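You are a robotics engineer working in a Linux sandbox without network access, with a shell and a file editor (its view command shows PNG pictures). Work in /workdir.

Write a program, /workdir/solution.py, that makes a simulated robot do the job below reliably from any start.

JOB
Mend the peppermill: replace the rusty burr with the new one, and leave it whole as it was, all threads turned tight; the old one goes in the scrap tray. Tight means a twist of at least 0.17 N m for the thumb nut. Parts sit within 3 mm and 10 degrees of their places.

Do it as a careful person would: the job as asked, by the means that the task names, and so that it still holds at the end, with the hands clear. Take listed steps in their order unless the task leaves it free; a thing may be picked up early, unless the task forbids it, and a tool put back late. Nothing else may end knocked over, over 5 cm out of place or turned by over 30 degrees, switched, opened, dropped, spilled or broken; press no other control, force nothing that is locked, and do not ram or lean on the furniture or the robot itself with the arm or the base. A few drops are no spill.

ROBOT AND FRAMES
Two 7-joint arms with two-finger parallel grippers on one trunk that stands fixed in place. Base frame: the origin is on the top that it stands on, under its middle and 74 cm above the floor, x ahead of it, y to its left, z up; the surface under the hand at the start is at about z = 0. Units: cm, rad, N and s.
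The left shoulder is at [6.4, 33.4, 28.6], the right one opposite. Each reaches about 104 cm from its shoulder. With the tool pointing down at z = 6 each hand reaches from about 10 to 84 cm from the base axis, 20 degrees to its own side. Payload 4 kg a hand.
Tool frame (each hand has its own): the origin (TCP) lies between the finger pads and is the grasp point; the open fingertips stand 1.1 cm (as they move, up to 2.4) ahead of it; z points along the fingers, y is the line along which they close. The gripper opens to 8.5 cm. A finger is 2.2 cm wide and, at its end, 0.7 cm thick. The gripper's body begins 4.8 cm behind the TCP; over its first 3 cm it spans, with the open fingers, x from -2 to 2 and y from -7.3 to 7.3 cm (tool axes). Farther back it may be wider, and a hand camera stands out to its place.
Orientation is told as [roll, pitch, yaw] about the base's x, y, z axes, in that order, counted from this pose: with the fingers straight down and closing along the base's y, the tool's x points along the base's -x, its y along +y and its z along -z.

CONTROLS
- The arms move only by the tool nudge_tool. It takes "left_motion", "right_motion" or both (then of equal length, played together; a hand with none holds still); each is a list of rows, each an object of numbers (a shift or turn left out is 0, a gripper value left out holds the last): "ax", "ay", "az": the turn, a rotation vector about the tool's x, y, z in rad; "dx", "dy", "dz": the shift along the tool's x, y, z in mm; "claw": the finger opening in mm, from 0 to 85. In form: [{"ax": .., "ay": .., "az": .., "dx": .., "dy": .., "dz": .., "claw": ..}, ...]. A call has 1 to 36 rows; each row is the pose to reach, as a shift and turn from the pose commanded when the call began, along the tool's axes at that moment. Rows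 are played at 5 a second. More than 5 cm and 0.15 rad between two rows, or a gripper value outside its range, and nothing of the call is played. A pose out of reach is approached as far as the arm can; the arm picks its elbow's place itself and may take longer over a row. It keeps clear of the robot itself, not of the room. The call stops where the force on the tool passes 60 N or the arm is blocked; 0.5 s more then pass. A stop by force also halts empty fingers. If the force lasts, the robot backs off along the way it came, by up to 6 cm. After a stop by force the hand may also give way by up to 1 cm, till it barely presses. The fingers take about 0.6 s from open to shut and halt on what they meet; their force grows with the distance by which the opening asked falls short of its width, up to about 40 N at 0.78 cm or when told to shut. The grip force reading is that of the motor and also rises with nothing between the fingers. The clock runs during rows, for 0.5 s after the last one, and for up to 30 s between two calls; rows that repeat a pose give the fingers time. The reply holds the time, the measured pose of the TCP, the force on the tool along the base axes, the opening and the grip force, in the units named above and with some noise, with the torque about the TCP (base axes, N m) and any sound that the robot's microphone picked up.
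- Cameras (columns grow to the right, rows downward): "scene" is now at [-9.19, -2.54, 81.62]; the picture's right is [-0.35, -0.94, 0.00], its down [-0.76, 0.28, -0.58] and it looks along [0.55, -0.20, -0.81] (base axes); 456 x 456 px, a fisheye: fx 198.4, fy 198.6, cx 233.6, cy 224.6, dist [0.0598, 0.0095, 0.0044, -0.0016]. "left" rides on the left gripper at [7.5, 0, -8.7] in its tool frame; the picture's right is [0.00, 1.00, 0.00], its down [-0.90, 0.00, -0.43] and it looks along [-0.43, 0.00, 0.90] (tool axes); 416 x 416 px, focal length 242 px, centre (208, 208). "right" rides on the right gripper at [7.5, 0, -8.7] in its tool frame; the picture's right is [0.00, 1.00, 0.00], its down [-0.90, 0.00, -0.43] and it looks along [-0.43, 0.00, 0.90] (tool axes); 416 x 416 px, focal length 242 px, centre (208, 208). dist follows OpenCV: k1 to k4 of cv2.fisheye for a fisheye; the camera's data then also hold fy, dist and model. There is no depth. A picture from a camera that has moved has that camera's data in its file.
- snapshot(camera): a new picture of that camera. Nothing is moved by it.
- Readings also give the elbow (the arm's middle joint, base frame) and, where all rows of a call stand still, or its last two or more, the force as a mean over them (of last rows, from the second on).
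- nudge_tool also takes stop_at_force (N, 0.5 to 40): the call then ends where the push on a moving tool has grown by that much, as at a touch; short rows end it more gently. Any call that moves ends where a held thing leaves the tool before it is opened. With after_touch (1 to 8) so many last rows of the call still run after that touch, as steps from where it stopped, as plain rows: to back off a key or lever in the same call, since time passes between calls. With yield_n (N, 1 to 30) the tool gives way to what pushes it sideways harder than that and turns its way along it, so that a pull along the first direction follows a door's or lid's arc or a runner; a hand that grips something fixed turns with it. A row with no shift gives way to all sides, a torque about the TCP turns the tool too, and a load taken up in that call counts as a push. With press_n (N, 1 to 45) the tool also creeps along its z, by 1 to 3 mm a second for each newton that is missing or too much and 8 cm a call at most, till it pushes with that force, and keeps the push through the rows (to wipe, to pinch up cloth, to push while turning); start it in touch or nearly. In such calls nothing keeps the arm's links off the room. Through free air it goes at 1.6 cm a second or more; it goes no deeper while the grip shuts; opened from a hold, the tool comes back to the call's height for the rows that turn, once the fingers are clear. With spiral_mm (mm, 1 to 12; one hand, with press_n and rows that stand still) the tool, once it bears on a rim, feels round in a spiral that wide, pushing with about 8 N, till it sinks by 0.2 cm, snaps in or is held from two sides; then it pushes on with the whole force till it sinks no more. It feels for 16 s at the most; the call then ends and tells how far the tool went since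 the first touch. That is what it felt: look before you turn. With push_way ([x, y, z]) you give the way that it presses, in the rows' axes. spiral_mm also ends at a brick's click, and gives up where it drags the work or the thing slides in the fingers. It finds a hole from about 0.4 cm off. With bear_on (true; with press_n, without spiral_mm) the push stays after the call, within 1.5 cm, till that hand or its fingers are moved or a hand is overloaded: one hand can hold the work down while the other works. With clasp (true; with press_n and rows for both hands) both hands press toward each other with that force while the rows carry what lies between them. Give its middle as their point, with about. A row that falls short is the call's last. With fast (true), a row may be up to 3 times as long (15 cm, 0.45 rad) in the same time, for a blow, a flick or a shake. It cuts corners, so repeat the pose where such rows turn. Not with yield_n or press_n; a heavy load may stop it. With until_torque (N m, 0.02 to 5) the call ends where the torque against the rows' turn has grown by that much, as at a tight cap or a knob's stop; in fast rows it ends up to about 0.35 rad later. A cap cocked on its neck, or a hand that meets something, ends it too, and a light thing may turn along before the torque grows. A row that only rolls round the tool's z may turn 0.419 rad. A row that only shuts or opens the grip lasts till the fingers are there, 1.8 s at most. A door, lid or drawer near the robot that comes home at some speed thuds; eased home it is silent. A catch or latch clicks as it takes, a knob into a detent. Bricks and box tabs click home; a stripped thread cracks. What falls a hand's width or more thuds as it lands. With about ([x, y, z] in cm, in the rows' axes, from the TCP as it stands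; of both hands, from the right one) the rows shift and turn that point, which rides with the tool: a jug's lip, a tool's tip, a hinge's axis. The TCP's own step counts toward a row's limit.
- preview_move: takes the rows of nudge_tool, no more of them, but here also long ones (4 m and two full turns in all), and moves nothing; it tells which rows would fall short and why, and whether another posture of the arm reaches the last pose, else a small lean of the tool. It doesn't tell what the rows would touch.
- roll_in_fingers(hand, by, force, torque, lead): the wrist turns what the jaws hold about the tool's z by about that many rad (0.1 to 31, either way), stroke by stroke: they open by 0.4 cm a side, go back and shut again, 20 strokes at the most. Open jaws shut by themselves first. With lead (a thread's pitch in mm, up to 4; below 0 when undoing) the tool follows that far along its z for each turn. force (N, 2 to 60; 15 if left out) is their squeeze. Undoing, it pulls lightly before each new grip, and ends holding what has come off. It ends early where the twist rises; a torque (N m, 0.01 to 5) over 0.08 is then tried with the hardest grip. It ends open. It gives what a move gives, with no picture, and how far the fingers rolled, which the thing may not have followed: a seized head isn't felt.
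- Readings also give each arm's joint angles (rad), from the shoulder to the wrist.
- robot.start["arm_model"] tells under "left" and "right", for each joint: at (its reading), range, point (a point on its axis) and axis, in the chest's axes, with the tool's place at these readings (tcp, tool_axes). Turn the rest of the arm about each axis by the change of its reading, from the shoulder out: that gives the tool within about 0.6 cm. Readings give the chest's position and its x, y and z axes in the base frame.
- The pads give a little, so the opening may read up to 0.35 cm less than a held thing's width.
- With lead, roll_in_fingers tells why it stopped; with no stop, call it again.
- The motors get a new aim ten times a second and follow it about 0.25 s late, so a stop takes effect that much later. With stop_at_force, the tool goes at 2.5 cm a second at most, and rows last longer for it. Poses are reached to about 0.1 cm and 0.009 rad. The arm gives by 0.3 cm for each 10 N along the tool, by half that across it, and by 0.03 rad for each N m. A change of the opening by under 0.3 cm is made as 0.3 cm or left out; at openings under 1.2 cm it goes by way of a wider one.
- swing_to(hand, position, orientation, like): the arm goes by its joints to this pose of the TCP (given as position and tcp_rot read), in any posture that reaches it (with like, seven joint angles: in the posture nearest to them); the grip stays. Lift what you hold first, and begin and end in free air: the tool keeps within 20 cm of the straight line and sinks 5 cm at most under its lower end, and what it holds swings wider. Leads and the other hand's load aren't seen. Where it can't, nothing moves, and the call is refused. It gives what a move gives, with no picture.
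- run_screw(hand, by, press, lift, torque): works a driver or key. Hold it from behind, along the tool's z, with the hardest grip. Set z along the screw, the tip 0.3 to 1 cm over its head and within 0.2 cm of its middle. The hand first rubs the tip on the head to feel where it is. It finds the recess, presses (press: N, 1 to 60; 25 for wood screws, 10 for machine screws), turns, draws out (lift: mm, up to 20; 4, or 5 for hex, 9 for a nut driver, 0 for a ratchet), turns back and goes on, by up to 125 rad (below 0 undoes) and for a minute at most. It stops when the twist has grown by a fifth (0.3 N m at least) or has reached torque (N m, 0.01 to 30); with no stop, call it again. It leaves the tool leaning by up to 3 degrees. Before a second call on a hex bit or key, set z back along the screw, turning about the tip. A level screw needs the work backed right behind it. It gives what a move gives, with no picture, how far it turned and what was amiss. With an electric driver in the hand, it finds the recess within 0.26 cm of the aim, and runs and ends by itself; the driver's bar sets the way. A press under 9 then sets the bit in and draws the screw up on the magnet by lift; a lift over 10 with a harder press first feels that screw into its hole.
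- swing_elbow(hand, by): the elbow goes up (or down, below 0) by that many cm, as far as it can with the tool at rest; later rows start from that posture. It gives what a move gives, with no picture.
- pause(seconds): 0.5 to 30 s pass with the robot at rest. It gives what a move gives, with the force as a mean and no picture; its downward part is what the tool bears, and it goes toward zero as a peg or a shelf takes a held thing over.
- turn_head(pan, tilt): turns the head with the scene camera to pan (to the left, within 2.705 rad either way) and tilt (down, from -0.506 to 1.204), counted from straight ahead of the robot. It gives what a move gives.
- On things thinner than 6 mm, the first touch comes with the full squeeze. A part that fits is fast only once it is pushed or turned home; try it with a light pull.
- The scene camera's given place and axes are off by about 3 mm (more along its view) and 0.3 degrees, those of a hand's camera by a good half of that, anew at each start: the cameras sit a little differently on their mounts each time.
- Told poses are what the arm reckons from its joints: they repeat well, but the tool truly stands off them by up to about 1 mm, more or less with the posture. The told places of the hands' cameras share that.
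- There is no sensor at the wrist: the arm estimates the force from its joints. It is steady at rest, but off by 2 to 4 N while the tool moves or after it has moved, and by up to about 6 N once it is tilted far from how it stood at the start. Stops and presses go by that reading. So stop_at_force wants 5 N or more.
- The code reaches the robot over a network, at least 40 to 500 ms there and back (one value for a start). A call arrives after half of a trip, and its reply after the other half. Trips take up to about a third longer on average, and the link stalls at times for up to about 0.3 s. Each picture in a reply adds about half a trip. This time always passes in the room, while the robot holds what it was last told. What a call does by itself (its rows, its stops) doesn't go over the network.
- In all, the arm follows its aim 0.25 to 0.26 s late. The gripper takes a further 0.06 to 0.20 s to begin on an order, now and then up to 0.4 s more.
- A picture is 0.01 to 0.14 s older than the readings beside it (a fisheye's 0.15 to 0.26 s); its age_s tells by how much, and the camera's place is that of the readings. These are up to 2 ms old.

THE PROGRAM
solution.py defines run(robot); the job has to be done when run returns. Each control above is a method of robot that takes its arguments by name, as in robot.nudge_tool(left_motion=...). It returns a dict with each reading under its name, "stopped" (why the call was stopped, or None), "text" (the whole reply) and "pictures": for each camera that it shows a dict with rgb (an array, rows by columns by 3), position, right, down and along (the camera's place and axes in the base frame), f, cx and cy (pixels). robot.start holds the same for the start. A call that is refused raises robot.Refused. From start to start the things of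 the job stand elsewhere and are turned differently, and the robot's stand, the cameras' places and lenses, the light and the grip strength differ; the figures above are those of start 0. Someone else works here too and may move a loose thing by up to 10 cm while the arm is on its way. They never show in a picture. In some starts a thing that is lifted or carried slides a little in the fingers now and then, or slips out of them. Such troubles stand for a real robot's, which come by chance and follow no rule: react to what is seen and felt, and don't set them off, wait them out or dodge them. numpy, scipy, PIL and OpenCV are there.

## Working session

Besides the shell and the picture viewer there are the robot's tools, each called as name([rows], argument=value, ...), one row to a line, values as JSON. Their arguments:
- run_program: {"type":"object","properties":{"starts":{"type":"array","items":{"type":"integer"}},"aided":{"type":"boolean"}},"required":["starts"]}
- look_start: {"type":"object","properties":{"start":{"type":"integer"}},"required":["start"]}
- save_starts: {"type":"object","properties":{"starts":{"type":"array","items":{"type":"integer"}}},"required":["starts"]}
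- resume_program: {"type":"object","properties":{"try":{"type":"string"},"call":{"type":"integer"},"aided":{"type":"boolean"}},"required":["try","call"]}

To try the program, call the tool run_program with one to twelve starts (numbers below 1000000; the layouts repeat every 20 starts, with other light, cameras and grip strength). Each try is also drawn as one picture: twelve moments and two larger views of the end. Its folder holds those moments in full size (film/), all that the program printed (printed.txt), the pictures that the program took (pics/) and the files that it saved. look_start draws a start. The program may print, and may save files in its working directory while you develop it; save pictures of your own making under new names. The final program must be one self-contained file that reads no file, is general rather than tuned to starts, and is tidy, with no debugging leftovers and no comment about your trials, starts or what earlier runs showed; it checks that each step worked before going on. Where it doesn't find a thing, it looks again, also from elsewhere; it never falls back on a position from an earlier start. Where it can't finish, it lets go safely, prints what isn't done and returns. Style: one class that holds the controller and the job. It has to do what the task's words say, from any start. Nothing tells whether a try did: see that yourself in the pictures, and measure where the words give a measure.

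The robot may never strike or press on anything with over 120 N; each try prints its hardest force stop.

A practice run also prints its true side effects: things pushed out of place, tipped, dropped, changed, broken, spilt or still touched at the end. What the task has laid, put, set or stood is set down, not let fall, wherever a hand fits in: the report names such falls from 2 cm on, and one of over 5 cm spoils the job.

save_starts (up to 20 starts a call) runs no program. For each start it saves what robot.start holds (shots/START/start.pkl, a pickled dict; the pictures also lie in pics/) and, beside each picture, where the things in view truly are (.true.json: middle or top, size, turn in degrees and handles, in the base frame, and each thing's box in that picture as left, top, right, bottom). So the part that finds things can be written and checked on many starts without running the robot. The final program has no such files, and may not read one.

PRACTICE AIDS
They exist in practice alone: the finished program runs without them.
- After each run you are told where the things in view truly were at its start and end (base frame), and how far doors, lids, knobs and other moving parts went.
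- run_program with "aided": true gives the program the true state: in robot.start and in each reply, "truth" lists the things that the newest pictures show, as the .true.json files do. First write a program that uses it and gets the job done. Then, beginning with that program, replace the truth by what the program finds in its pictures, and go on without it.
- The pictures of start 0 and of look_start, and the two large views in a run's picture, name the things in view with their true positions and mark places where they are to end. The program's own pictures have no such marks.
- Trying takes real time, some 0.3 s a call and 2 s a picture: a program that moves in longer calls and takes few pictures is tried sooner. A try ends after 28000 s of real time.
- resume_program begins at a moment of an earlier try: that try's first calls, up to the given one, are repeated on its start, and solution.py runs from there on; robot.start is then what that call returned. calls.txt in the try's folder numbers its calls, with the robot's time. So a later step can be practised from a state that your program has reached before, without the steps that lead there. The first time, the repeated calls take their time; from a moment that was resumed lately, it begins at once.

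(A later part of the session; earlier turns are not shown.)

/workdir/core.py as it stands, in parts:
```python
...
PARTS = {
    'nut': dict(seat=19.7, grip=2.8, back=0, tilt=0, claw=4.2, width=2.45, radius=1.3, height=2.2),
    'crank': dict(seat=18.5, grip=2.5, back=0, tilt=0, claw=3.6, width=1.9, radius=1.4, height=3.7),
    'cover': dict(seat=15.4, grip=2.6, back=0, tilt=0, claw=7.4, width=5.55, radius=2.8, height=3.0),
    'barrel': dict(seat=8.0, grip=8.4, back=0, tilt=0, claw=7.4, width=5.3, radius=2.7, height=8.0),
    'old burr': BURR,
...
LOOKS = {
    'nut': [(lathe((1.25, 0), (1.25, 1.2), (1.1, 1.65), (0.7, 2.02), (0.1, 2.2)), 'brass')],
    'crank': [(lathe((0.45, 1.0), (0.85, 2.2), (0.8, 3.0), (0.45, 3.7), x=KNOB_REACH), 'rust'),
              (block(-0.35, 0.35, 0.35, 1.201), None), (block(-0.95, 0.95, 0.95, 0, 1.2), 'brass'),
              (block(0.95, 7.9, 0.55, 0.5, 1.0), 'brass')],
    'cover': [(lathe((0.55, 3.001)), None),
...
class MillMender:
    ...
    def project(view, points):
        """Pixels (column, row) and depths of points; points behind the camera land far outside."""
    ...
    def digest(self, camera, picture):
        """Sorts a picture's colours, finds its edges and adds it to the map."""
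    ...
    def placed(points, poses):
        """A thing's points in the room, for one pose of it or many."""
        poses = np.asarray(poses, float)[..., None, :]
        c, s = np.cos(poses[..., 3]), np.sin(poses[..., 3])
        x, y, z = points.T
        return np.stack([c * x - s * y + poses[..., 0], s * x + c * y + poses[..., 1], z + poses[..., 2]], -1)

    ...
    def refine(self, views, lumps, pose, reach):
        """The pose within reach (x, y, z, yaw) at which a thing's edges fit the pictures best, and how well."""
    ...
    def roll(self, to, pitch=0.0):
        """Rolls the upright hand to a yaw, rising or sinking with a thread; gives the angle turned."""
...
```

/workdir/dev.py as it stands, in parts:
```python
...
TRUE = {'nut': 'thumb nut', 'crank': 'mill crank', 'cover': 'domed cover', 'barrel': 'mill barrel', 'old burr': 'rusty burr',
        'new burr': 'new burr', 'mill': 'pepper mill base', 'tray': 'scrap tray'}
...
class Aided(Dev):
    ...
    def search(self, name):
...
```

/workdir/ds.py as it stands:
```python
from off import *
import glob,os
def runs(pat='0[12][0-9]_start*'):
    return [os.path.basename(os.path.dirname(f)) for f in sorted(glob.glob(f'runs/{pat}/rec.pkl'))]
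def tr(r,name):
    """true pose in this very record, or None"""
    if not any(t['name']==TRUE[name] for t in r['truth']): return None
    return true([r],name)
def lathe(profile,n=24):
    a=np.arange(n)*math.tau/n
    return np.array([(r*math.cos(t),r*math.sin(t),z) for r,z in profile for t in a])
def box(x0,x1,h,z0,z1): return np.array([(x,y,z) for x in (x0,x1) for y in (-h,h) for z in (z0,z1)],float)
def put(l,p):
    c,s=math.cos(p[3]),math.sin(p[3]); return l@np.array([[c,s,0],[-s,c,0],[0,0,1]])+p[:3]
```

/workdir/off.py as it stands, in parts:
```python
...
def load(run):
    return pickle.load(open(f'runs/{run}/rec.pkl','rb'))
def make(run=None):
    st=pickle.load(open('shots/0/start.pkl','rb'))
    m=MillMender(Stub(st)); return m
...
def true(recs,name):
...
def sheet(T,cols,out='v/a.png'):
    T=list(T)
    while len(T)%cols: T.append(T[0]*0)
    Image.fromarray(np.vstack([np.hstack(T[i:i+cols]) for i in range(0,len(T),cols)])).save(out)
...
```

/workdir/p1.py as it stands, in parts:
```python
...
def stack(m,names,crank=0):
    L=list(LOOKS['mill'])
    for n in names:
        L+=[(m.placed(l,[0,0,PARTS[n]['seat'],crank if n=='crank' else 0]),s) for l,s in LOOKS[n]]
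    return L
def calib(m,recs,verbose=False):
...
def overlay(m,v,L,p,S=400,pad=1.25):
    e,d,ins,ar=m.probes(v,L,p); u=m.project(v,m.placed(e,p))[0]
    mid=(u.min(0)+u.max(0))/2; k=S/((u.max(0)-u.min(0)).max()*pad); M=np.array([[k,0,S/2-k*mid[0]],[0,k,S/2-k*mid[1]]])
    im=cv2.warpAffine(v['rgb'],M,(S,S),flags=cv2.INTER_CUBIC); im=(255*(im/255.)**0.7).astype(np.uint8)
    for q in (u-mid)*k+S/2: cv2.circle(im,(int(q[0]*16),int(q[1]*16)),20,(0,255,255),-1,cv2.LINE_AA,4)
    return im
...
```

View /workdir/v/a.png

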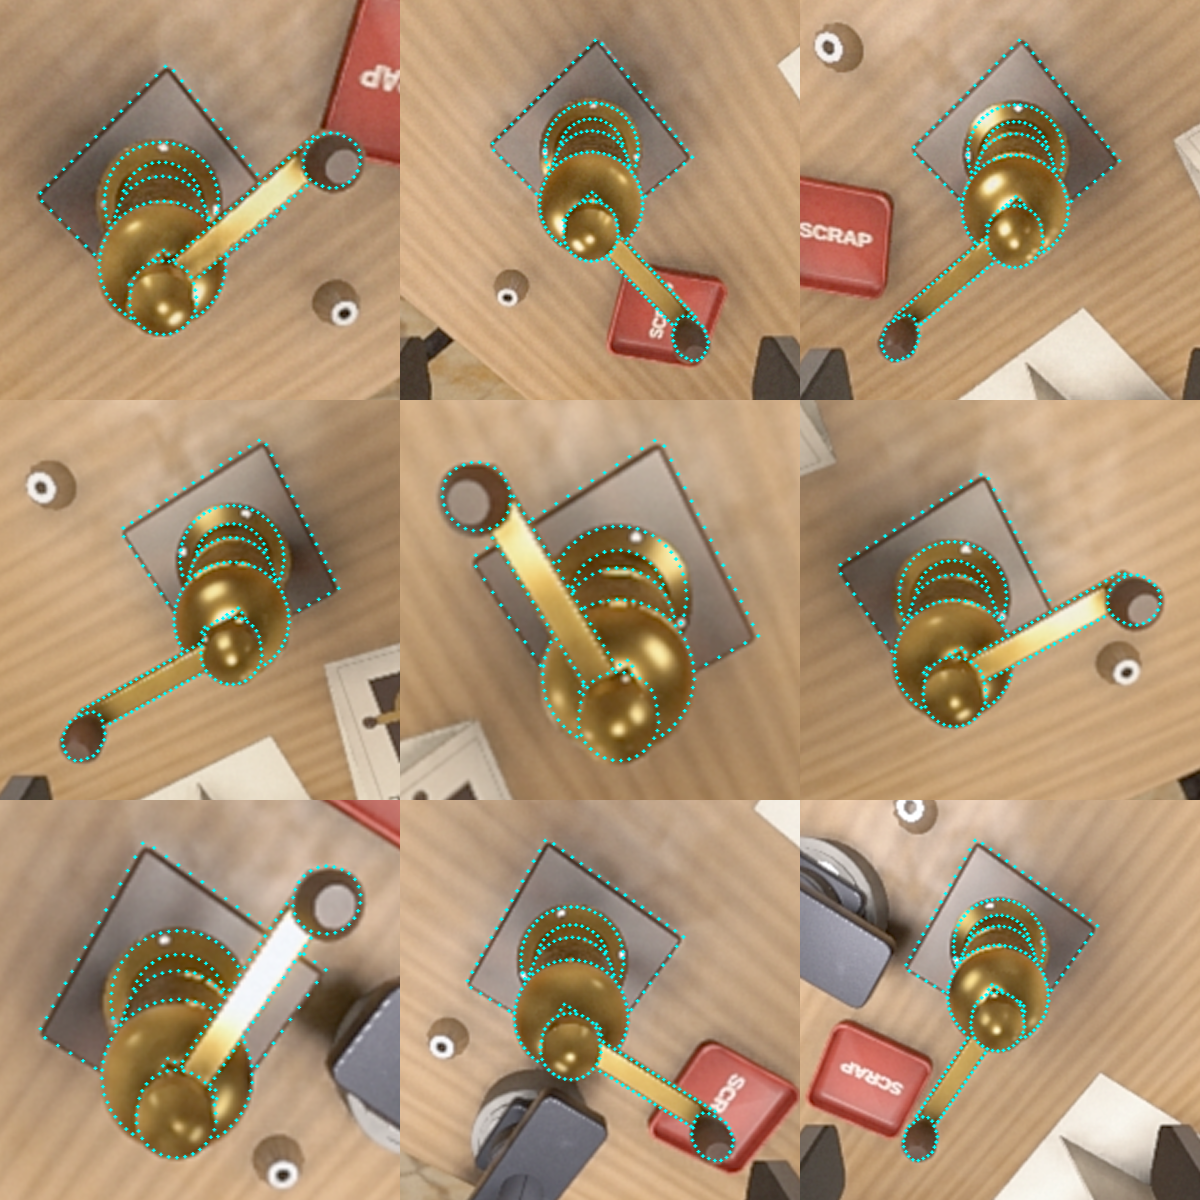

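```bash
cd /workdir && cat > p3.py <<'E'
from p1 import *
np.set_printoptions(suppress=True,linewidth=200)
ALL=runs('022_*')+runs('019_start2*')+runs('016_start[07]')
if __name__=='__main__':
  rng=np.random.default_rng(0)
  for run in ALL:
    recs=load(run); m=make(); print(run,end=' '); p=calib(m,recs,True)
    out={}
    for r in recs:
        if not r['tag'].startswith('spot'): continue
        n=r['tag'][5:]; t=tr(r,n)
        if t is None or t[2]>5 : continue
        v=m.digest(r['camera'],r['picture'])
        g=t+[*rng.uniform(-.3,.3,2),0,0]; 
        if n!='old burr': g[2]=0
        q,s=m.refine([v],LOOKS[n],g,(0.6,0.6,0,0.1 if n=='crank' else 0))
        e=q-t; R=r['tcp'][1]
        print('    %-9s err %s  tool-frame %s dz %.2f yaw %.1f sc %.2f'%(n,np.round(e[:2],2),np.round(R[:2,:2].T@e[:2],2),t[2],math.degrees(e[3]),s))
E
python p3.py | head -120
```

```text
022_start102 4 mill err [-0.18  0.14] shift [-0.1   0.04] res 0.1 yaw [ 0.6  0.9 -0.7  1.4] sc [0.5  0.5  0.45 0.46]
    nut       err [-0.06 -0.02]  tool-frame [-0.02 -0.06] dz 0.00 yaw 0.0 sc 0.62
    crank     err [-0.17  0.04]  tool-frame [-0.09 -0.15] dz 0.00 yaw 0.3 sc 0.54
    cover     err [-0.27  0.12]  tool-frame [-0.27 -0.12] dz 0.00 yaw 0.0 sc 0.64
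    barrel    err [-0.08  0.02]  tool-frame [ 0.02 -0.08] dz 0.00 yaw 0.0 sc 0.49
    old burr  err [-0.09  0.12]  tool-frame [ 0.07 -0.13] dz 0.40 yaw 0.0 sc 0.70
    new burr  err [-0.12  0.1 ]  tool-frame [ 0.12 -0.07] dz 0.00 yaw 0.0 sc 0.49
    barrel    err [-0.09  0.1 ]  tool-frame [ 0.05 -0.12] dz 0.00 yaw 0.0 sc 0.52
    cover     err [-0.25  0.08]  tool-frame [-0.04 -0.26] dz 0.00 yaw 0.0 sc 0.65
    crank     err [-0.11  0.04]  tool-frame [-0.05 -0.11] dz 0.00 yaw 0.3 sc 0.56
    nut       err [-0.17  0.02]  tool-frame [-0.16 -0.05] dz 0.00 yaw 0.0 sc 0.62
022_start103 4 mill err [-0.21 -0.1 ] shift [-0.06 -0.07] res 0.04 yaw [ 0.5 -0.   0.8  1. ] sc [0.47 0.49 0.48 0.46]
    nut       err [ 0.09 -0.23]  tool-frame [-0.22 -0.09] dz 0.00 yaw 0.0 sc 0.55
    crank     err [-0.26 -0.22]  tool-frame [-0.34 -0.02] dz 0.00 yaw 0.7 sc 0.53
    cover     err [-0.2  -0.26]  tool-frame [-0.33  0.04] dz 0.00 yaw 0.0 sc 0.60
    barrel    err [-0.18 -0.24]  tool-frame [-0.29  0.04] dz 0.00 yaw 0.0 sc 0.52
    old burr  err [-0.12 -0.16]  tool-frame [-0.17  0.03] dz 0.40 yaw 0.0 sc 0.68
    new burr  err [-0.01 -0.14]  tool-frame [-0.12 -0.  ] dz 0.00 yaw 0.0 sc 0.52
    barrel    err [-0.05 -0.17]  tool-frame [-0.08 -0.15] dz 0.00 yaw 0.0 sc 0.52
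    cover     err [-0.16 -0.32]  tool-frame [-0.32 -0.16] dz 0.00 yaw 0.0 sc 0.61
    crank     err [-0.25 -0.17]  tool-frame [-0.3  -0.05] dz 0.00 yaw 0.8 sc 0.55
    nut       err [-0.1  -0.26]  tool-frame [-0.28 -0.01] dz 0.00 yaw 0.0 sc 0.56
022_start104 4 mill err [0.27 0.02] shift [0.17 0.  ] res 0.06 yaw [0.6 1.2 0.5 0.2] sc [0.49 0.49 0.51 0.52]
    nut       err [ 0.19 -0.12]  tool-frame [-0.12  0.19] dz 0.00 yaw 0.0 sc 0.66
    crank     err [0.08 0.11]  tool-frame [ 0.09 -0.11] dz 0.00 yaw 0.6 sc 0.53
    cover     err [0.13 0.07]  tool-frame [ 0.13 -0.07] dz 0.00 yaw 0.0 sc 0.65
    barrel    err [ 0.23 -0.  ]  tool-frame [0.23 0.  ] dz 0.00 yaw 0.0 sc 0.52
    old burr  err [0.23 0.15]  tool-frame [-0.19 -0.15] dz 0.40 yaw 0.0 sc 0.72
    new burr  err [0.27 0.06]  tool-frame [ 0.01 -0.27] dz 0.00 yaw 0.0 sc 0.41
    new burr  err [0.25 0.06]  tool-frame [ 0.01 -0.26] dz 0.00 yaw 0.0 sc 0.56
    new burr  err [0.25 0.05]  tool-frame [-0.05 -0.25] dz 0.00 yaw 0.0 sc 0.57
    barrel    err [0.21 0.09]  tool-frame [ 0.01 -0.23] dz 0.00 yaw 0.0 sc 0.54
    cover     err [0.11 0.06]  tool-frame [ 0.11 -0.06] dz 0.00 yaw 0.0 sc 0.65
    crank     err [0.15 0.13]  tool-frame [ 0.15 -0.13] dz 0.00 yaw 0.0 sc 0.52
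    nut       err [0.03 0.16]  tool-frame [-0.04 -0.16] dz 0.00 yaw 0.0 sc 0.61
022_start106 4 mill err [-0.12 -0.09] shift [ 0.08 -0.19] res 0.07 yaw [ 1.2  1.2 -0.3 -0. ] sc [0.46 0.46 0.49 0.48]
    nut       err [-0.01 -0.21]  tool-frame [-0.15 -0.16] dz 0.00 yaw 0.0 sc 0.66
    crank     err [-0.26 -0.02]  tool-frame [-0.26  0.02] dz 0.00 yaw 0.0 sc 0.57
    cover     err [-0.41 -0.  ]  tool-frame [-0.41  0.  ] dz 0.00 yaw 0.0 sc 0.61
    barrel    err [-0.29  0.  ]  tool-frame [-0.21  0.2 ] dz 0.00 yaw 0.0 sc 0.56
    old burr  err [-0.1  0.1]  tool-frame [-0.04  0.13] dz 0.40 yaw 0.0 sc 0.68
    new burr  err [-0.14  0.05]  tool-frame [0.03 0.14] dz 0.00 yaw 0.0 sc 0.54
    barrel    err [-0.18  0.06]  tool-frame [-0.06  0.18] dz 0.00 yaw 0.0 sc 0.54
    cover     err [-0.4  -0.03]  tool-frame [-0.4   0.03] dz 0.00 yaw 0.0 sc 0.62
    crank     err [-0.22 -0.05]  tool-frame [-0.22  0.05] dz 0.00 yaw 0.3 sc 0.56
    nut       err [-0.31 -0.19]  tool-frame [-0.36 -0.07] dz 0.00 yaw 0.0 sc 0.62
022_start110 4 mill err [-0.08  0.07] shift [-0.1   0.06] res 0.07 yaw [0.4 0.1 0.6 0.7] sc [0.53 0.54 0.5  0.49]
    nut       err [-0.02  0.  ]  tool-frame [ 0.02 -0.02] dz 0.00 yaw 0.0 sc 0.58
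    crank     err [-0.11  0.05]  tool-frame [-0.05 -0.11] dz 0.00 yaw -0.4 sc 0.55
    cover     err [-0.15  0.04]  tool-frame [-0.07 -0.13] dz 0.00 yaw 0.0 sc 0.66
    barrel    err [-0.09  0.1 ]  tool-frame [ 0.01 -0.14] dz 0.00 yaw 0.0 sc 0.64
    old burr  err [-0.2  -0.03]  tool-frame [-0.14 -0.12] dz 0.40 yaw 0.0 sc 0.72
    new burr  err [-0.07 -0.11]  tool-frame [-0.09 -0.07] dz 0.00 yaw 0.0 sc 0.56
    barrel    err [-0.11  0.12]  tool-frame [ 0.15 -0.06] dz 0.00 yaw 0.0 sc 0.63
    cover     err [-0.1   0.03]  tool-frame [-0.01 -0.1 ] dz 0.00 yaw 0.0 sc 0.64
    crank     err [-0.1   0.02]  tool-frame [-0.06 -0.09] dz 0.00 yaw -0.4 sc 0.56
    nut       err [-0.21 -0.01]  tool-frame [-0.15 -0.15] dz 0.00 yaw 0.0 sc 0.58
022_start111 4 mill err [ 0.02 -0.03] shift [-0.04 -0.09] res 0.1 yaw [ 0.3  0.2 -0.5  0.8] sc [0.52 0.53 0.51 0.5 ]
    nut       err [ 0.16 -0.07]  tool-frame [-0.16  0.06] dz 0.00 yaw 0.0 sc 0.63
    crank     err [ 0.04 -0.12]  tool-frame [-0.05  0.11] dz 0.00 yaw -0.4 sc 0.58
    cover     err [-0.06 -0.06]  tool-frame [-0.08 -0.  ] dz 0.00 yaw 0.0 sc 0.64
    barrel    err [-0.03  0.03]  tool-frame [-0.   -0.04] dz 0.00 yaw 0.0 sc 0.44
    old burr  err [ 0.08 -0.01]  tool-frame [0.04 0.07] dz 0.40 yaw 0.0 sc 0.71
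022_start117 4 mill err [-0.18 -0.  ] shift [-0.34  0.12] res 0.06 yaw [-0.4  0.   0.4  1.3] sc [0.54 0.52 0.5  0.5 ]
    nut       err [-0.13 -0.11]  tool-frame [-0.11 -0.13] dz 0.00 yaw 0.0 sc 0.66
    crank     err [-0.03  0.01]  tool-frame [0.03 0.01] dz 0.00 yaw 0.0 sc 0.58
    cover     err [-0.28 -0.06]  tool-frame [-0.24 -0.16] dz 0.00 yaw 0.0 sc 0.67
    barrel    err [-0.09 -0.  ]  tool-frame [ 0.06 -0.07] dz 0.00 yaw 0.0 sc 0.63
    old burr  err [-0.18 -0.05]  tool-frame [-0.14 -0.09] dz 0.40 yaw 0.0 sc 0.71
    new burr  err [-0.05 -0.03]  tool-frame [ 0.02 -0.06] dz 0.00 yaw 0.0 sc 0.61
    barrel    err [-0.11  0.06]  tool-frame [ 0.12 -0.03] dz 0.00 yaw 0.0 sc 0.62
    cover     err [-0.25 -0.04]  tool-frame [-0.21 -0.15] dz 0.00 yaw 0.0 sc 0.67
    crank     err [-0.05  0.03]  tool-frame [0.05 0.03] dz 0.00 yaw -0.2 sc 0.59
    nut       err [-0.1  -0.09]  tool-frame [-0.08 -0.11] dz 0.00 yaw 0.0 sc 0.65
022_start118 4 mill err [ 0.01 -0.14] shift [-0.14 -0.03] res 0.06 yaw [-0.2 -0.7  0.1  1. ] sc [0.52 0.5  0.48 0.47]
    nut       err [ 0.13 -0.09]  tool-frame [-0.03 -0.16] dz 0.00 yaw 0.0 sc 0.63
    crank     err [-0.03 -0.18]  tool-frame [-0.03  0.18] dz 0.00 yaw 0.1 sc 0.58
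019_start21 4 mill err [-0.06 -0.01] shift [-0.21 -0.19] res 0.05 yaw [0.1 0.1 1.1 1.4] sc [0.49 0.49 0.46 0.45]
    nut       err [ 0.18 -0.26]  tool-frame [-0.31 -0.05] dz 0.00 yaw 0.0 sc 0.60
    crank     err [-0.15 -0.05]  tool-frame [-0.15  0.05] dz 0.00 yaw 0.3 sc 0.56
    cover     err [-0.22 -0.06]  tool-frame [-0.22  0.06] dz 0.00 yaw 0.0 sc 0.64
    barrel    err [-0.11 -0.01]  tool-frame [-0.08  0.09] dz 0.00 yaw 0.0 sc 0.63
    old burr  err [-0.17  0.03]  tool-frame [-0.14  0.04] dz 0.40 yaw 0.0 sc 0.72
    new burr  err [-0.07 -0.18]  tool-frame [-0.12 -0.12] dz 0.00 yaw 0.0 sc 0.47
    new burr  err [-0.01 -0.17]  tool-frame [-0.11 -0.11] dz 0.00 yaw 0.0 sc 0.56
    barrel    err [-0.09 -0.15]  tool-frame [-0.17 -0.02] dz 0.00 yaw 0.0 sc 0.53
    cover     err [-0.02 -0.26]  tool-frame [-0.26 -0.02] dz 0.00 yaw 0.0 sc 0.63
    crank     err [-0.17 -0.09]  tool-frame [-0.17  0.09] dz 0.00 yaw 0.0 sc 0.55
    nut       err [-0.17 -0.18]  tool-frame [-0.23  0.09] dz 0.00 yaw 0.0 sc 0.59
019_start25 4 mill err [-0.09  0.02] shift [-0.04 -0.13] res 0.05 yaw [0.5 0.8 0.5 0.1] sc [0.48 0.48 0.51 0.51]
    nut       err [ 0.03 -0.  ]  tool-frame [-0.02  0.02] dz 0.00 yaw 0.0 sc 0.62
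    crank     err [-0.25  0.06]  tool-frame [-0.25 -0.06] dz 0.00 yaw 0.1 sc 0.53
    cover     err [-0.2  -0.02]  tool-frame [-0.16 -0.12] dz 0.00 yaw 0.0 sc 0.64
    barrel    err [-0.17  0.01]  tool-frame [-0.11 -0.13] dz 0.00 yaw 0.0 sc 0.61
    old burr  err [-0.09  0.2 ]  tool-frame [-0.06  0.2 ] dz 0.40 yaw 0.0 sc 0.70
    new burr  err [-0.14  0.05]  tool-frame [-0.01  0.15] dz 0.00 yaw 0.0 sc 0.49
    barrel    err [-0.16  0.06]  tool-frame [-0.16  0.07] dz 0.00 yaw 0.0 sc 0.56
    cover     err [-0.15 -0.08]  tool-frame [-0.15 -0.06] dz 0.00 yaw 0.0 sc 0.64
    crank     err [-0.22  0.08]  tool-frame [-0.22 -0.08] dz 0.00 yaw 0.0 sc 0.52
    nut       err [0.13 0.47]  tool-frame [-0.25 -0.42] dz 0.00 yaw 0.0 sc 0.07
    nut       err [-0.31  0.14]  tool-frame [-0.31  0.13] dz 0.00 yaw 0.0 sc 0.63
    nut       err [-0.24  0.18]  tool-frame [-0.25  0.17] dz 0.00 yaw 0.0 sc 0.62
019_start29 4 mill err [-0.04  0.18] shift [-0.12  0.08] res 0.05 yaw [-0.3  0.5  1.   1.8] sc [0.49 0.5  0.46 0.44]
    nut       err [ 0.13 -0.03]  tool-frame [-0.11  0.07] dz 0.00 yaw 0.0 sc 0.57
    crank     err [-0.12  0.17]  tool-frame [-0.21 -0.04] dz 0.00 yaw 0.9 sc 0.56
    cover     err [-0.19  0.13]  tool-frame [-0.19 -0.13] dz 0.00 yaw 0.0 sc 0.62
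    barrel    err [-0.01  0.17]  tool-frame [-0.17  0.01] dz 0.00 yaw 0.0 sc 0.60
    old burr  err [-0.2   0.05]  tool-frame [-0.14 -0.12] dz 0.40 yaw 0.0 sc 0.67
    new burr  err [-0.08  0.13]  tool-frame [-0.09 -0.11] dz 0.00 yaw 0.0 sc 0.43
    barrel    err [-0.02  0.01]  tool-frame [ 0.   -0.03] dz 0.00 yaw 0.0 sc 0.59
    cover     err [-0.16 -0.01]  tool-frame [-0.12 -0.11] dz 0.00 yaw 0.0 sc 0.61
    crank     err [ 0.15 -0.01]  tool-frame [-0.11  0.1 ] dz 0.00 yaw -0.3 sc 0.49
    crank     err [0.13 0.01]  tool-frame [-0.08  0.1 ] dz 0.00 yaw -0.4 sc 0.52
    crank     err [-0.06  0.06]  tool-frame [-0.06 -0.06] dz 0.00 yaw -0.4 sc 0.49
    nut       err [-0.08 -0.1 ]  tool-frame [-0.12 -0.04] dz 0.00 yaw 0.0 sc 0.58
    nut       err [-0.1  -0.11]  tool-frame [-0.14 -0.06] dz 0.00 yaw 0.0 sc 0.55
    nut       err [-0.13 -0.11]  tool-frame [-0.15 -0.08] dz 0.00 yaw 0.0 sc 0.58
016_start0 4 mill err [-0.05 -0.05] shift [-0.01  0.06] res 0.04 yaw [ 0.   1.   0.3 -0. ] sc [0.52 0.51 0.55 0.54]
    nut       err [-0.2  -0.04]  tool-frame [-0.04 -0.2 ] dz 0.00 yaw 0.0 sc 0.63
    crank     err [-0.26  0.01]  tool-frame [-0.26 -0.01] dz 0.00 yaw -0.1 sc 0.59
```

```bash
cd /workdir && cat > p4.py <<'E'
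from p3 import *
T=[]
for run in ('022_start110','022_start117'):
    recs=load(run); m=make(); p=calib(m,recs); seen=set()
    for r in recs:
        if not r['tag'].startswith('spot'): continue
        n=r['tag'][5:]; t=tr(r,n)
        if t is None or t[2]>5 or n in seen: continue
        seen.add(n)
        v=m.digest(r['camera'],r['picture'])
        q,s=m.refine([v],LOOKS[n],t,(0.6,0.6,0,0.1 if n=='crank' else 0))
        T.append(overlay(m,v,LOOKS[n],q,380,1.5 if n!='crank' else 1.1))
        if run.endswith('110'): print([x for x in r['truth'] if x['name']==TRUE[n]])
sheet(T,4)
E
python p4.py
```

```text
[{'name': 'thumb nut', 'centre': [50.8, 50.4, 1.1], 'size': [2.5, 2.5, 2.2], 'yaw': -154.0, 'tilt': 0, 'foot_top_z': [0.0, 2.2]}]
[{'name': 'mill crank', 'centre': [67.4, 27.4, 1.9], 'size': [9.3, 1.9, 3.7], 'yaw': -135.0, 'tilt': 0, 'foot_top_z': [0.0, 3.7]}]
[{'name': 'domed cover', 'centre': [62.8, 50.4, 1.5], 'size': [5.6, 5.6, 3.0], 'yaw': -157.0, 'tilt': 0, 'foot_top_z': [0.0, 3.0]}]
[{'name': 'mill barrel', 'centre': [70.1, 42.0, 4.0], 'size': [5.4, 5.3, 8.0], 'yaw': 180.0, 'tilt': 0, 'foot_top_z': [0.0, 8.0]}]
[{'name': 'rusty burr', 'centre': [36.1, 43.0, 1.8], 'size': [3.4, 3.4, 2.7], 'yaw': 158.0, 'tilt': 0, 'foot_top_z': [0.4, 3.1]}]
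[{'name': 'new burr', 'centre': [33.9, 32.2, 1.4], 'size': [3.4, 3.4, 2.7], 'yaw': 92.0, 'tilt': 0, 'foot_top_z': [0.0, 2.7]}]
```

View /workdir/v/a.png

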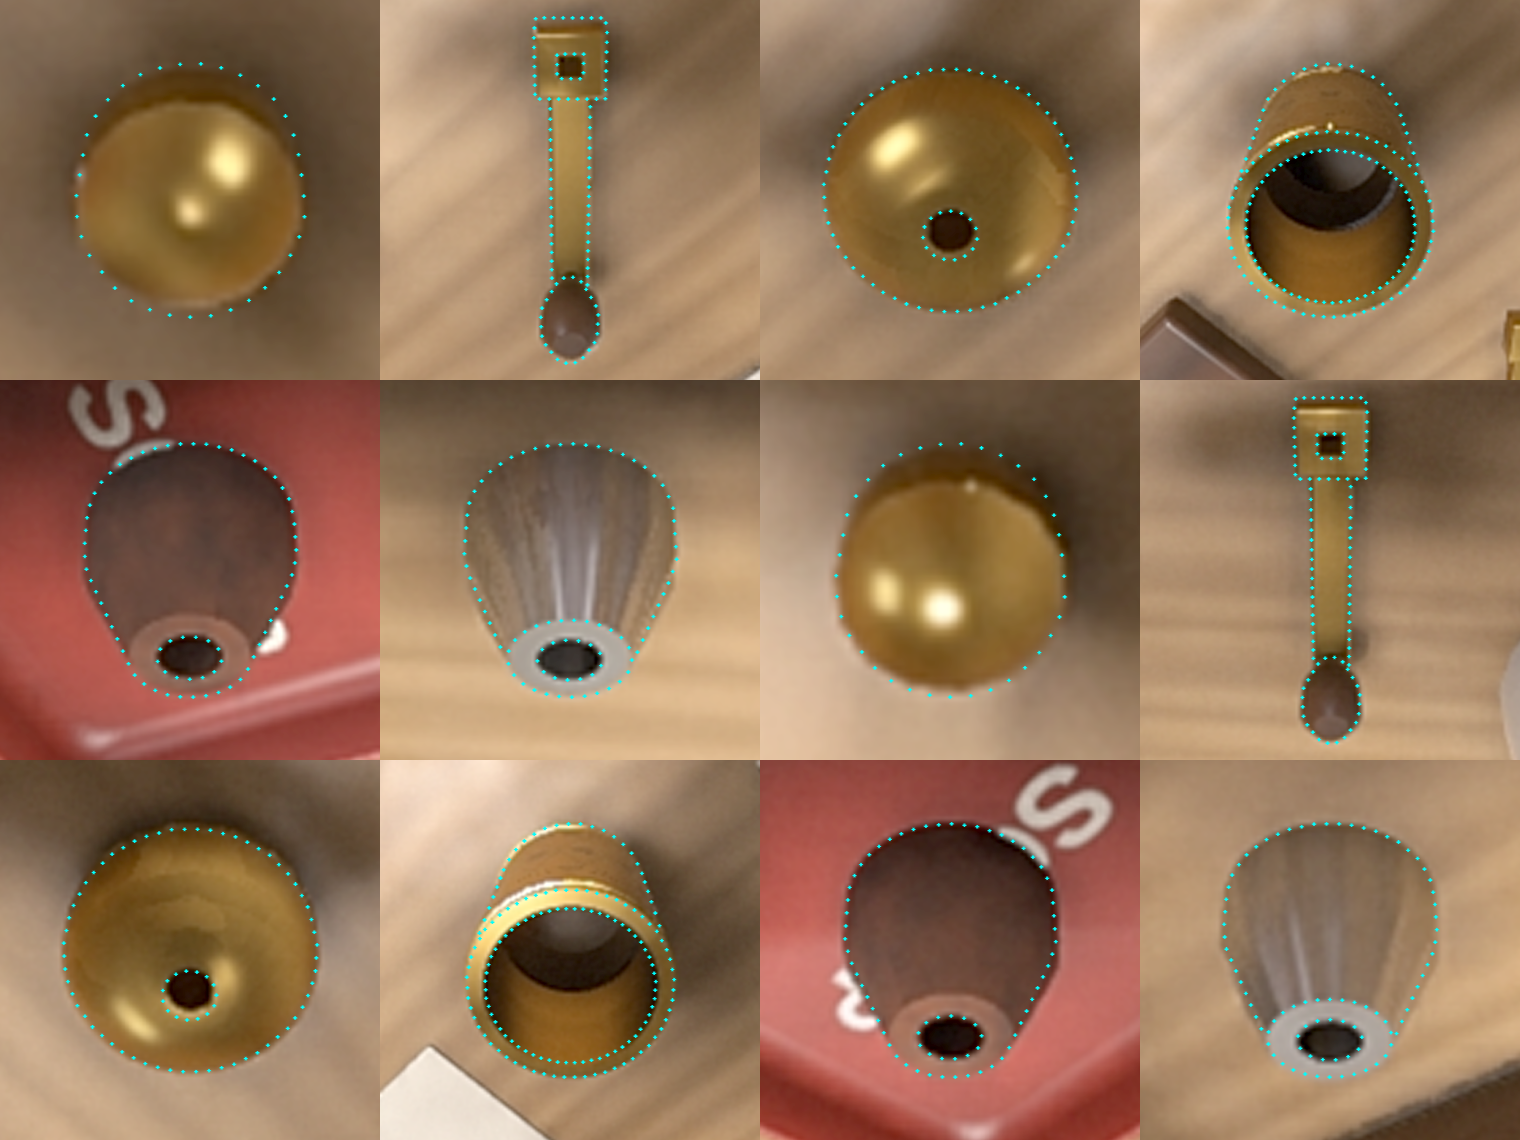

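```bash
cd /workdir && cat > ba.py <<'E'
from p3 import *
from scipy.optimize import least_squares
from scipy.sparse import lil_matrix
import core
P0=dict(nr=1.22,nh=1.2,nt=2.2,nb=1.22,
 kx=7.5,k0=0.45,k1=0.85,k1z=2.2,k2=0.8,k2z=3.0,k3=0.45,hh=0.95,hz=1.2,ho=0.33,aw=0.55,a0=0.5,a1=1.0,
 ch=0.48,c1=2.8,c1z=0.6,c2=2.8,c2z=1.2,c3=2.45,c4=1.7,
 bi=2.2,bt=2.6,bo=2.67,bz=7.8,bb=2.67,
 uh=0.47,ut=0.9,ur=1.65,uz=0.7,
 ph=6.0,pz=1.6,fr=3.9,fz=1.8,mr=2.67)
K=list(P0)
def model(p):
    L=core.lathe; B=block; g=lambda k:p[k]
    body=L((p['ur'],0),(p['ur'],p['uz']),(p['ut'],2.7))
    dome=[(p['nr']*math.cos(a),p['nh']+(p['nt']-p['nh'])*math.sin(a)) for a in (0,0.4,0.8,1.2,1.5)]
    return {'nut':[(L(*dome),'brass'),(L((p['nb'],0),(p['nb'],p['nh'])),'brass')],
     'crank':[(L((p['k0'],1.0),(p['k1'],p['k1z']),(p['k2'],p['k2z']),(p['k3'],3.7),x=p['kx']),'rust'),(B(-p['ho'],p['ho'],p['ho'],p['hz']+.001),None),
              (B(-p['hh'],p['hh'],p['hh'],0,p['hz']),'brass'),(B(0.95,7.9,p['aw'],p['a0'],p['a1']),'brass')],
     'cover':[(L((p['ch'],3.001)),None),(L((2.1,0),(p['c1'],p['c1z']),(p['c2'],p['c2z']),(p['c3'],1.9),(p['c4'],2.6),(0.6,3.0)),'brass')],
     'barrel':[(L((p['bi'],8.002)),None),(L((p['bb'],0),(p['bo'],p['bz']),(p['bt'],8)),'brass')],
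     'old burr':[(L((p['uh'],2.702)),None),(L((p['ut'],2.701)),None),(body,'rust')],
     'new burr':[(L((p['uh'],2.702)),'dark'),(L((p['ut'],2.701)),'grey'),(body,None)],
     'mill':[(L((p['mr'],1.8),(p['mr'],8)),'brass'),(L((p['fr'],1.6),(p['fr'],p['fz'])),'brass'),(B(-p['ph'],p['ph'],p['ph'],0,p['pz']),'plinth')]}
def lumps(M,n):
    if n!='stack': return M[n]
    L=list(M['mill'])
    for k in ('nut','crank','cover','barrel'): L+=[(l+[0,0,PARTS[k]['seat']],s) for l,s in M[k]]
    return L
def cam(v,c):
    return dict(position=v['position']+v['frame']@c[:3],frame=v['frame']@Rotation.from_rotvec(c[3:]).as_matrix(),f=v['f'],cx=v['cx'],cy=v['cy'])
def hull(u):
    o=cv2.convexHull(u.astype(np.float32),returnPoints=False)[:,0]; c=u[o]; s=np.roll(c,-1,0)-c
    return c,s[:,::-1]*[1,-1]/(np.linalg.norm(s,axis=1)[:,None]+1e-9)
def sd(u,pts):
    c,n=hull(u); return ((pts[:,None]-c)*n).sum(-1).max(1)
m=make(); m.held=True
D=[]
for ri,run in enumerate(ALL):
    recs=load(run); t0=true(recs[:12],'mill')
    for r in recs:
        if r['tag']=='mill': n,t='stack',t0
        elif r['tag'].startswith('spot'):
            n=r['tag'][5:]; t=tr(r,n)
            if t is None or t[2]>5: continue
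            t[2]=0.4 if n=='old burr' else 0
        else: continue
        m.lens_shift={}; v=m.digest(r['camera'],r['picture'])
        q,s=m.refine([v],lumps(model(P0),n),t,(0.7,0.7,0,0.05 if n in('crank','stack') else 0))
        if s<0.3: continue
        tones=np.sqrt(cv2.GaussianBlur(v['rgb'].astype(np.float32),(0,0),0.7)+4)/5
        tones=np.dstack([tones.mean(-1),2*(tones[...,1]-tones[...,2]),3*(tones[...,0]-tones[...,1])])
        D.append(dict(run=ri,n=n,t=t,q=q,v={k:v[k] for k in('position','frame','f','cx','cy')},tones=tones,R=r['tcp'][1]))
def assoc(d,M,view,pose,reach):
    L=lumps(M,d['n']); order=sorted(range(len(L)),key=lambda i:-L[i][0][:,2].max()); H=[]; out=[]
    for i in order:
        u=m.project(view,m.placed(L[i][0],pose))[0]; c,n=hull(u); cc=np.vstack([c,c[:1]]); run=np.append(0,np.cumsum(np.linalg.norm(np.diff(cc,axis=0),axis=1)))
        mk=np.linspace(0,run[-1],int(np.clip(run[-1]/4,8,40)),endpoint=False); pts=np.stack([np.interp(mk,run,x) for x in cc.T],-1); nn=n[np.searchsorted(run,mk,'right')-1]
        keep=((pts>5)&(pts<410)).all(1)
        for c2,n2 in H: keep&=((pts[:,None]-c2)*n2).sum(-1).max(1)>2
        H.append((c,n)); pts,nn=pts[keep],nn[keep]
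        if not len(pts): continue
        st=np.arange(-reach-1,reach+1.01,0.25); line=pts[:,None]+st[:,None]*nn[:,None]
        T=cv2.remap(d['tones'],line.astype(np.float32),None,cv2.INTER_CUBIC); g=np.linalg.norm(T[:,8:]-T[:,:-8],axis=-1); k=g.argmax(1); ok=(k>0)&(k<g.shape[1]-1)&(g.max(1)>0.12)
        off=st[4:-4][k]
        if ok.any(): out.append((i,(pts+off[:,None]*nn)[ok]))
    return out
nK,nR,nD=len(K),len(ALL),len(D)
x=np.concatenate([[P0[k] for k in K],np.zeros(9*nR),np.concatenate([(d['q']-d['t'])[[0,1,3]] for d in D])])
def un(x): return model(dict(zip(K,x[:nK]))),x[nK:nK+9*nR].reshape(nR,9),x[nK+9*nR:].reshape(nD,3)
def pose(d,C,E): return d['t']+[E[0],E[1],C[8],E[2]]
def res(x):
    M,C,E=un(x); out=[(x[:nK]-[P0[k] for k in K])/0.15,(C/[.2,.2,.25,.003,.003,.003,.12,.12,.07]).ravel()]
    for d,e in zip(D,E):
        c=C[d['run']]; v=cam(d['v'],c[:6]); L=lumps(M,d['n']); p=pose(d,c,e)
        r=np.concatenate([sd(m.project(v,m.placed(L[i][0],p))[0],pts) for i,pts in d['A']])/0.5
        r=np.sign(r)*np.sqrt(np.log1p(r*r))
        out+=[r*0.6,(e-[c[6],c[7],0])/[0.05,0.05,0.008]]
    return np.concatenate(out)
for it,reach in enumerate((2.5,2,1.5)):
    M,C,E=un(x)
    for d,e in zip(D,E): d['A']=assoc(d,M,cam(d['v'],C[d['run']][:6]),pose(d,C[d['run']],e),reach)
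    n=len(res(x)); S=lil_matrix((n,len(x)),dtype=int); 
    for i in range(nK+9*nR): S[i,i]=1
    i=nK+9*nR
    for j,d in enumerate(D):
        k=sum(len(p) for _,p in d['A'])+3; S[i:i+k,:nK]=1; S[i:i+k,nK+9*d['run']:nK+9*d['run']+9]=1; S[i:i+k,nK+9*nR+3*j:nK+9*nR+3*j+3]=1; i+=k
    from scipy.optimize._numdiff import approx_derivative,group_columns
    S=S.tocsc(); G=group_columns(S)
    for k in range(4):
        r=res(x); J=approx_derivative(res,x,method='2-point',abs_step=2e-4,f0=r,sparsity=(S,G)); H=(J.T@J).toarray()
        dx=np.linalg.solve(H+1e-4*np.diag(np.diag(H)),-J.T@r); a=1
        while (res(x+a*dx)**2).sum()>(r**2).sum() and a>0.05: a/=2
        x=x+a*dx
    print(it,(res(x)**2).mean(),flush=True)
M,C,E=un(x)
print({k:round(float(v),2) for k,v in zip(K,x)})
print(np.round(C*[1,1,1,57,57,57,1,1,1],2))
for n in ('stack','nut','crank','cover','barrel','old burr','new burr'):
    e=np.array([d['R'][:2,:2].T@(e[:2]-C[d['run']][6:8]) for d,e in zip(D,E) if d['n']==n]); print(n,len(e),np.round(e.mean(0),2),np.round(e.std(0),2))
E
time python ba.py
```

```text
0 0.26821489697019985
1 0.2352084655826195
2 0.19680255647105474
{'nr': 1.23, 'nh': 1.28, 'nt': 1.82, 'nb': 1.14, 'kx': 7.48, 'k0': 0.55, 'k1': 0.85, 'k1z': 2.1, 'k2': 0.87, 'k2z': 3.08, 'k3': 0.42, 'hh': 0.91, 'hz': 1.18, 'ho': 0.29, 'aw': 0.57, 'a0': 0.67, 'a1': 0.67, 'ch': 0.44, 'c1': 2.8, 'c1z': 0.96, 'c2': 2.76, 'c2z': 1.43, 'c3': 2.56, 'c4': 1.7, 'bi': 2.26, 'bt': 2.6, 'bo': 2.69, 'bz': 7.93, 'bb': 2.77, 'uh': 0.46, 'ut': 0.9, 'ur': 1.68, 'uz': 0.92, 'ph': 6.03, 'pz': 1.41, 'fr': 4.21, 'fz': 2.01, 'mr': 2.94}
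[[-0.04  0.17  0.26  0.34  0.21  0.02 -0.11  0.1   0.04]
 [-0.16  0.06  0.17  0.32  0.17 -0.09 -0.14 -0.13 -0.03]
 [-0.01 -0.06  0.06  0.48  0.11  0.03  0.22  0.06  0.03]
 [-0.19 -0.    0.07  0.49  0.03 -0.1  -0.16 -0.03  0.02]
 [ 0.01  0.22 -0.34  0.28  0.2  -0.12 -0.09  0.06  0.07]
 [-0.1   0.14  0.31  0.4   0.04 -0.17  0.06 -0.02  0.03]
 [ 0.04  0.4   0.1   0.38  0.21 -0.1  -0.14  0.02  0.04]
 [-0.04  0.12 -0.1   0.14  0.06 -0.18  0.03 -0.18 -0.01]
 [-0.22  0.17  0.17  0.22  0.07  0.04 -0.03 -0.06  0.05]
 [-0.2   0.09  0.02  0.35  0.16 -0.02 -0.11  0.06 -0.  ]
 [ 0.    0.16  0.07  0.39  0.18 -0.06 -0.03  0.1   0.03]
 [ 0.05  0.06  0.08  0.38  0.13 -0.14 -0.15 -0.01 -0.08]
 [-0.2   0.19  0.15  0.77  0.56  0.07 -0.02  0.02 -0.01]]
stack 52 [0.02 0.  ] [0.03 0.04]
nut 27 [-0.01  0.  ] [0.03 0.03]
crank 26 [-0.02 -0.01] [0.02 0.05]
cover 25 [0.02 0.  ] [0.02 0.05]
barrel 23 [-0.02  0.01] [0.03 0.04]
old burr 12 [-0.01  0.  ] [0.02 0.04]
new burr 14 [ 0. -0.] [0.03 0.03]
real	0m53.016s
user	0m52.384s
sys	0m0.722s
```

```bash
cd /workdir && cat > p5.py <<'E'
from p3 import *
T=[]
for run in ('022_start110','022_start117'):
    recs=load(run); m=make(); p=calib(m,recs); seen=set()
    tags=[(i,r['tag']) for i,r in enumerate(recs)]
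    for i,r in enumerate(recs):
        if r['tag'] in ('gripped old burr','over mill new burr','released new burr','over mill barrel','over mill crank') or (r['tag']=='spot old burr' and 'a' not in seen):
            if r['tag']=='spot old burr': seen.add('a')
            T.append(r['picture']['rgb'])
sheet(T,4)
E
python p5.py
```

```text
(no output)
```

View /workdir/v/a.png

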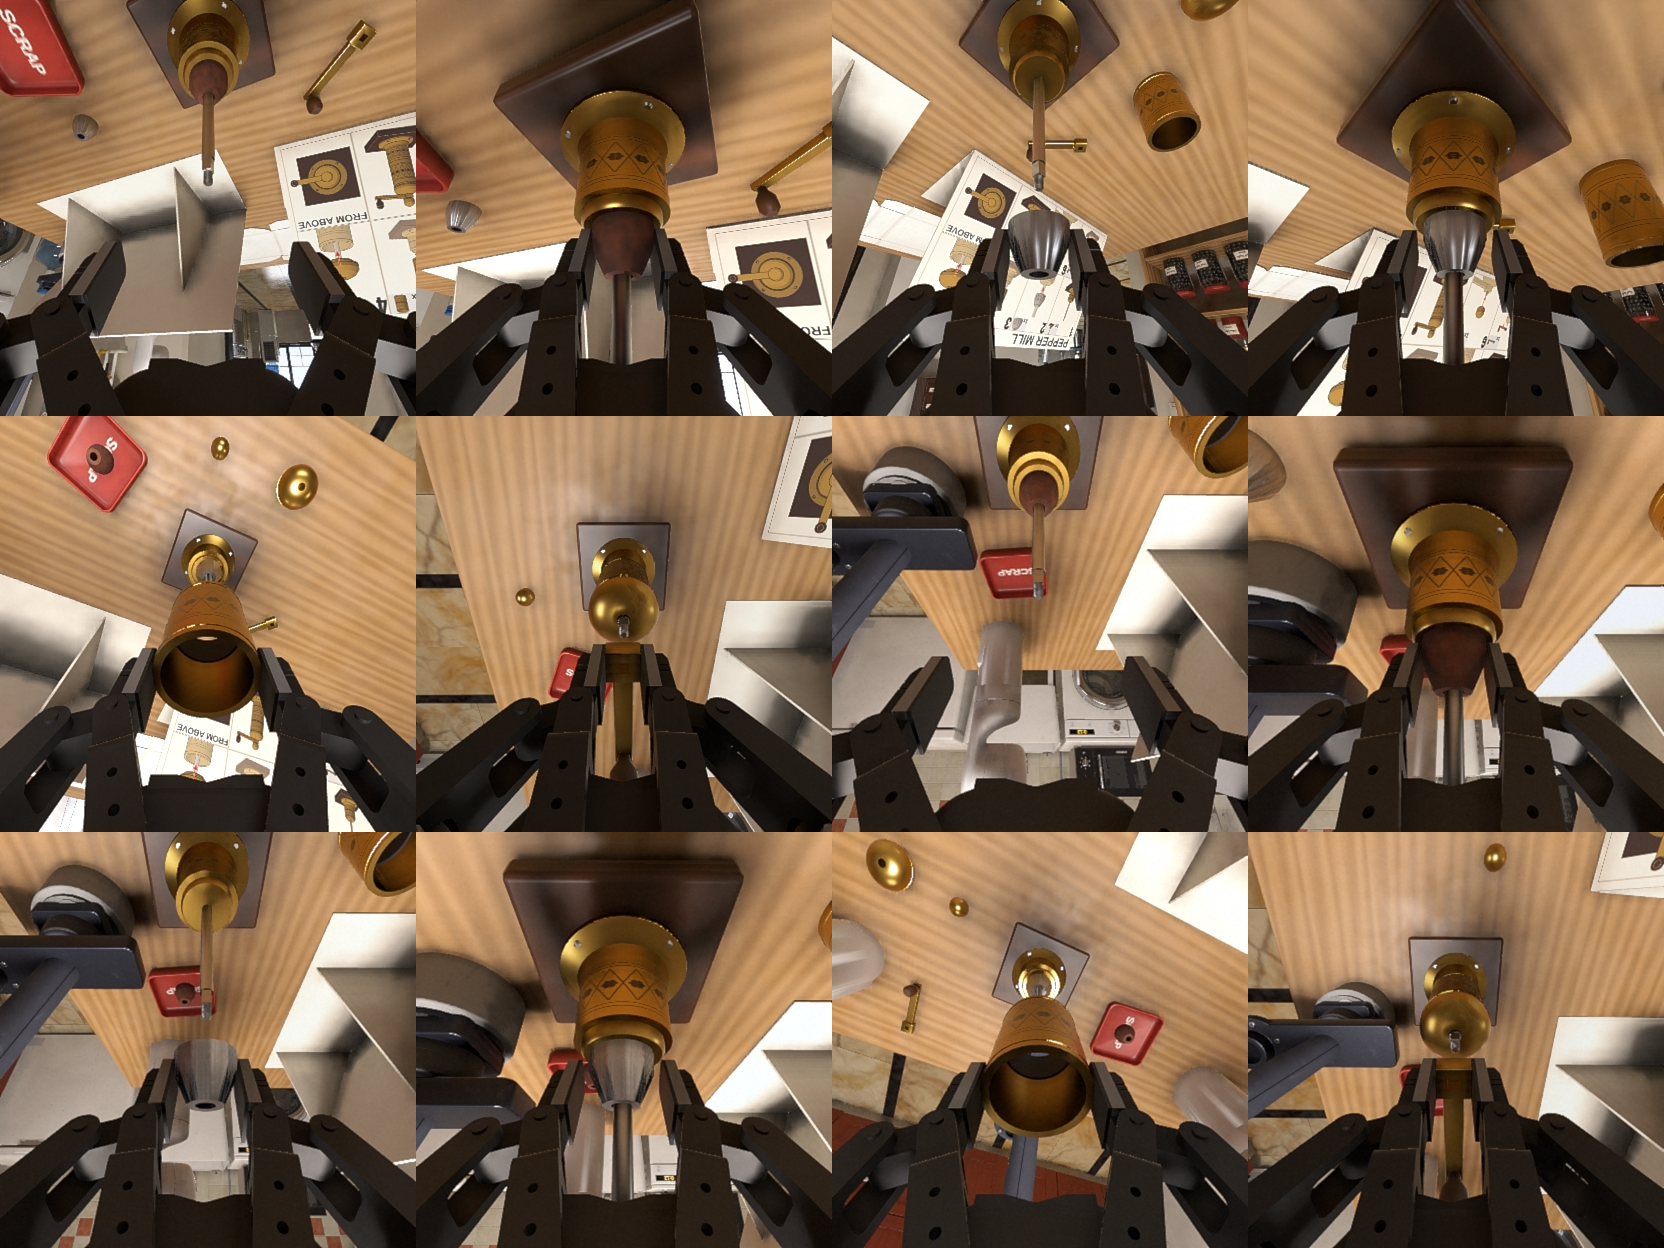

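```bash
cd /workdir && grep -h "OVER" runs/0[12][0-9]_start*/log.txt | grep -v "\[?\]" | awk '{print}' | python -c "
import sys,re,ast
for l in sys.stdin:
    m=re.search(r'in hand (\[.*?\]) tilt (\d+)',l)
    if m:
        v=ast.literal_eval(m.group(1))
        if max(map(abs,v))>0.22 or int(m.group(2))>1: print(l.strip())
" | head -60; grep -c OVER runs/022*/log.txt; grep -n "LOST" runs/0[12]*/log.txt
```

```text
278.8 OVER table [in hand [0.05, -0.12, 0.03] tilt 5]
254.9 OVER table [in hand [0.04, -0.02, 0.51] tilt 1]
295.9 OVER table [in hand [0.09, -0.08, 0.03] tilt 5]
278.0 OVER table [in hand [0.0, -0.15, -0.04] tilt 5]
444.6 OVER mill [in hand [0.35, -0.02, 0.33] tilt 3]
474.9 OVER mill [in hand [0.03, 0.0, 0.38] tilt 0]
186.6 OVER table [in hand [-0.03, 0.0, -0.1] tilt 5]
156.1 OVER table [in hand [0.03, 0.04, -0.05] tilt 5]
386.8 OVER mill [in hand [0.04, -0.03, -0.27] tilt 1]
164.7 OVER table [in hand [-0.04, -0.0, -0.02] tilt 5]
166.3 OVER table [in hand [-0.02, 0.07, -0.04] tilt 5]
296.6 OVER mill [in hand [-0.12, 0.02, 0.37] tilt 1]
174.9 OVER table [in hand [-0.01, -0.07, 0.07] tilt 5]
170.7 OVER table [in hand [-0.05, -0.0, 0.0] tilt 5]
174.6 OVER table [in hand [-0.05, 0.01, -0.08] tilt 5]
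134.5 OVER table [in hand [0.04, -0.02, -0.03] tilt 2]
156.6 OVER table [in hand [-0.11, 0.04, -0.03] tilt 5]
169.5 OVER table [in hand [-0.01, -0.09, 0.01] tilt 3]
166.5 OVER table [in hand [-0.12, -0.02, 0.03] tilt 5]
165.4 OVER table [in hand [-0.03, -0.1, 0.0] tilt 5]
runs/022_start102/log.txt:10
runs/022_start103/log.txt:10
runs/022_start104/log.txt:10
runs/022_start106/log.txt:10
runs/022_start110/log.txt:10
runs/022_start111/log.txt:5
runs/022_start117/log.txt:10
runs/022_start118/log.txt:2
runs/016_start7/log.txt:214: 333.6 LOST cover
runs/019_start25/log.txt:236: 194.3 LOST barrel
runs/019_start29/log.txt:435: 379.5 LOST nut
```

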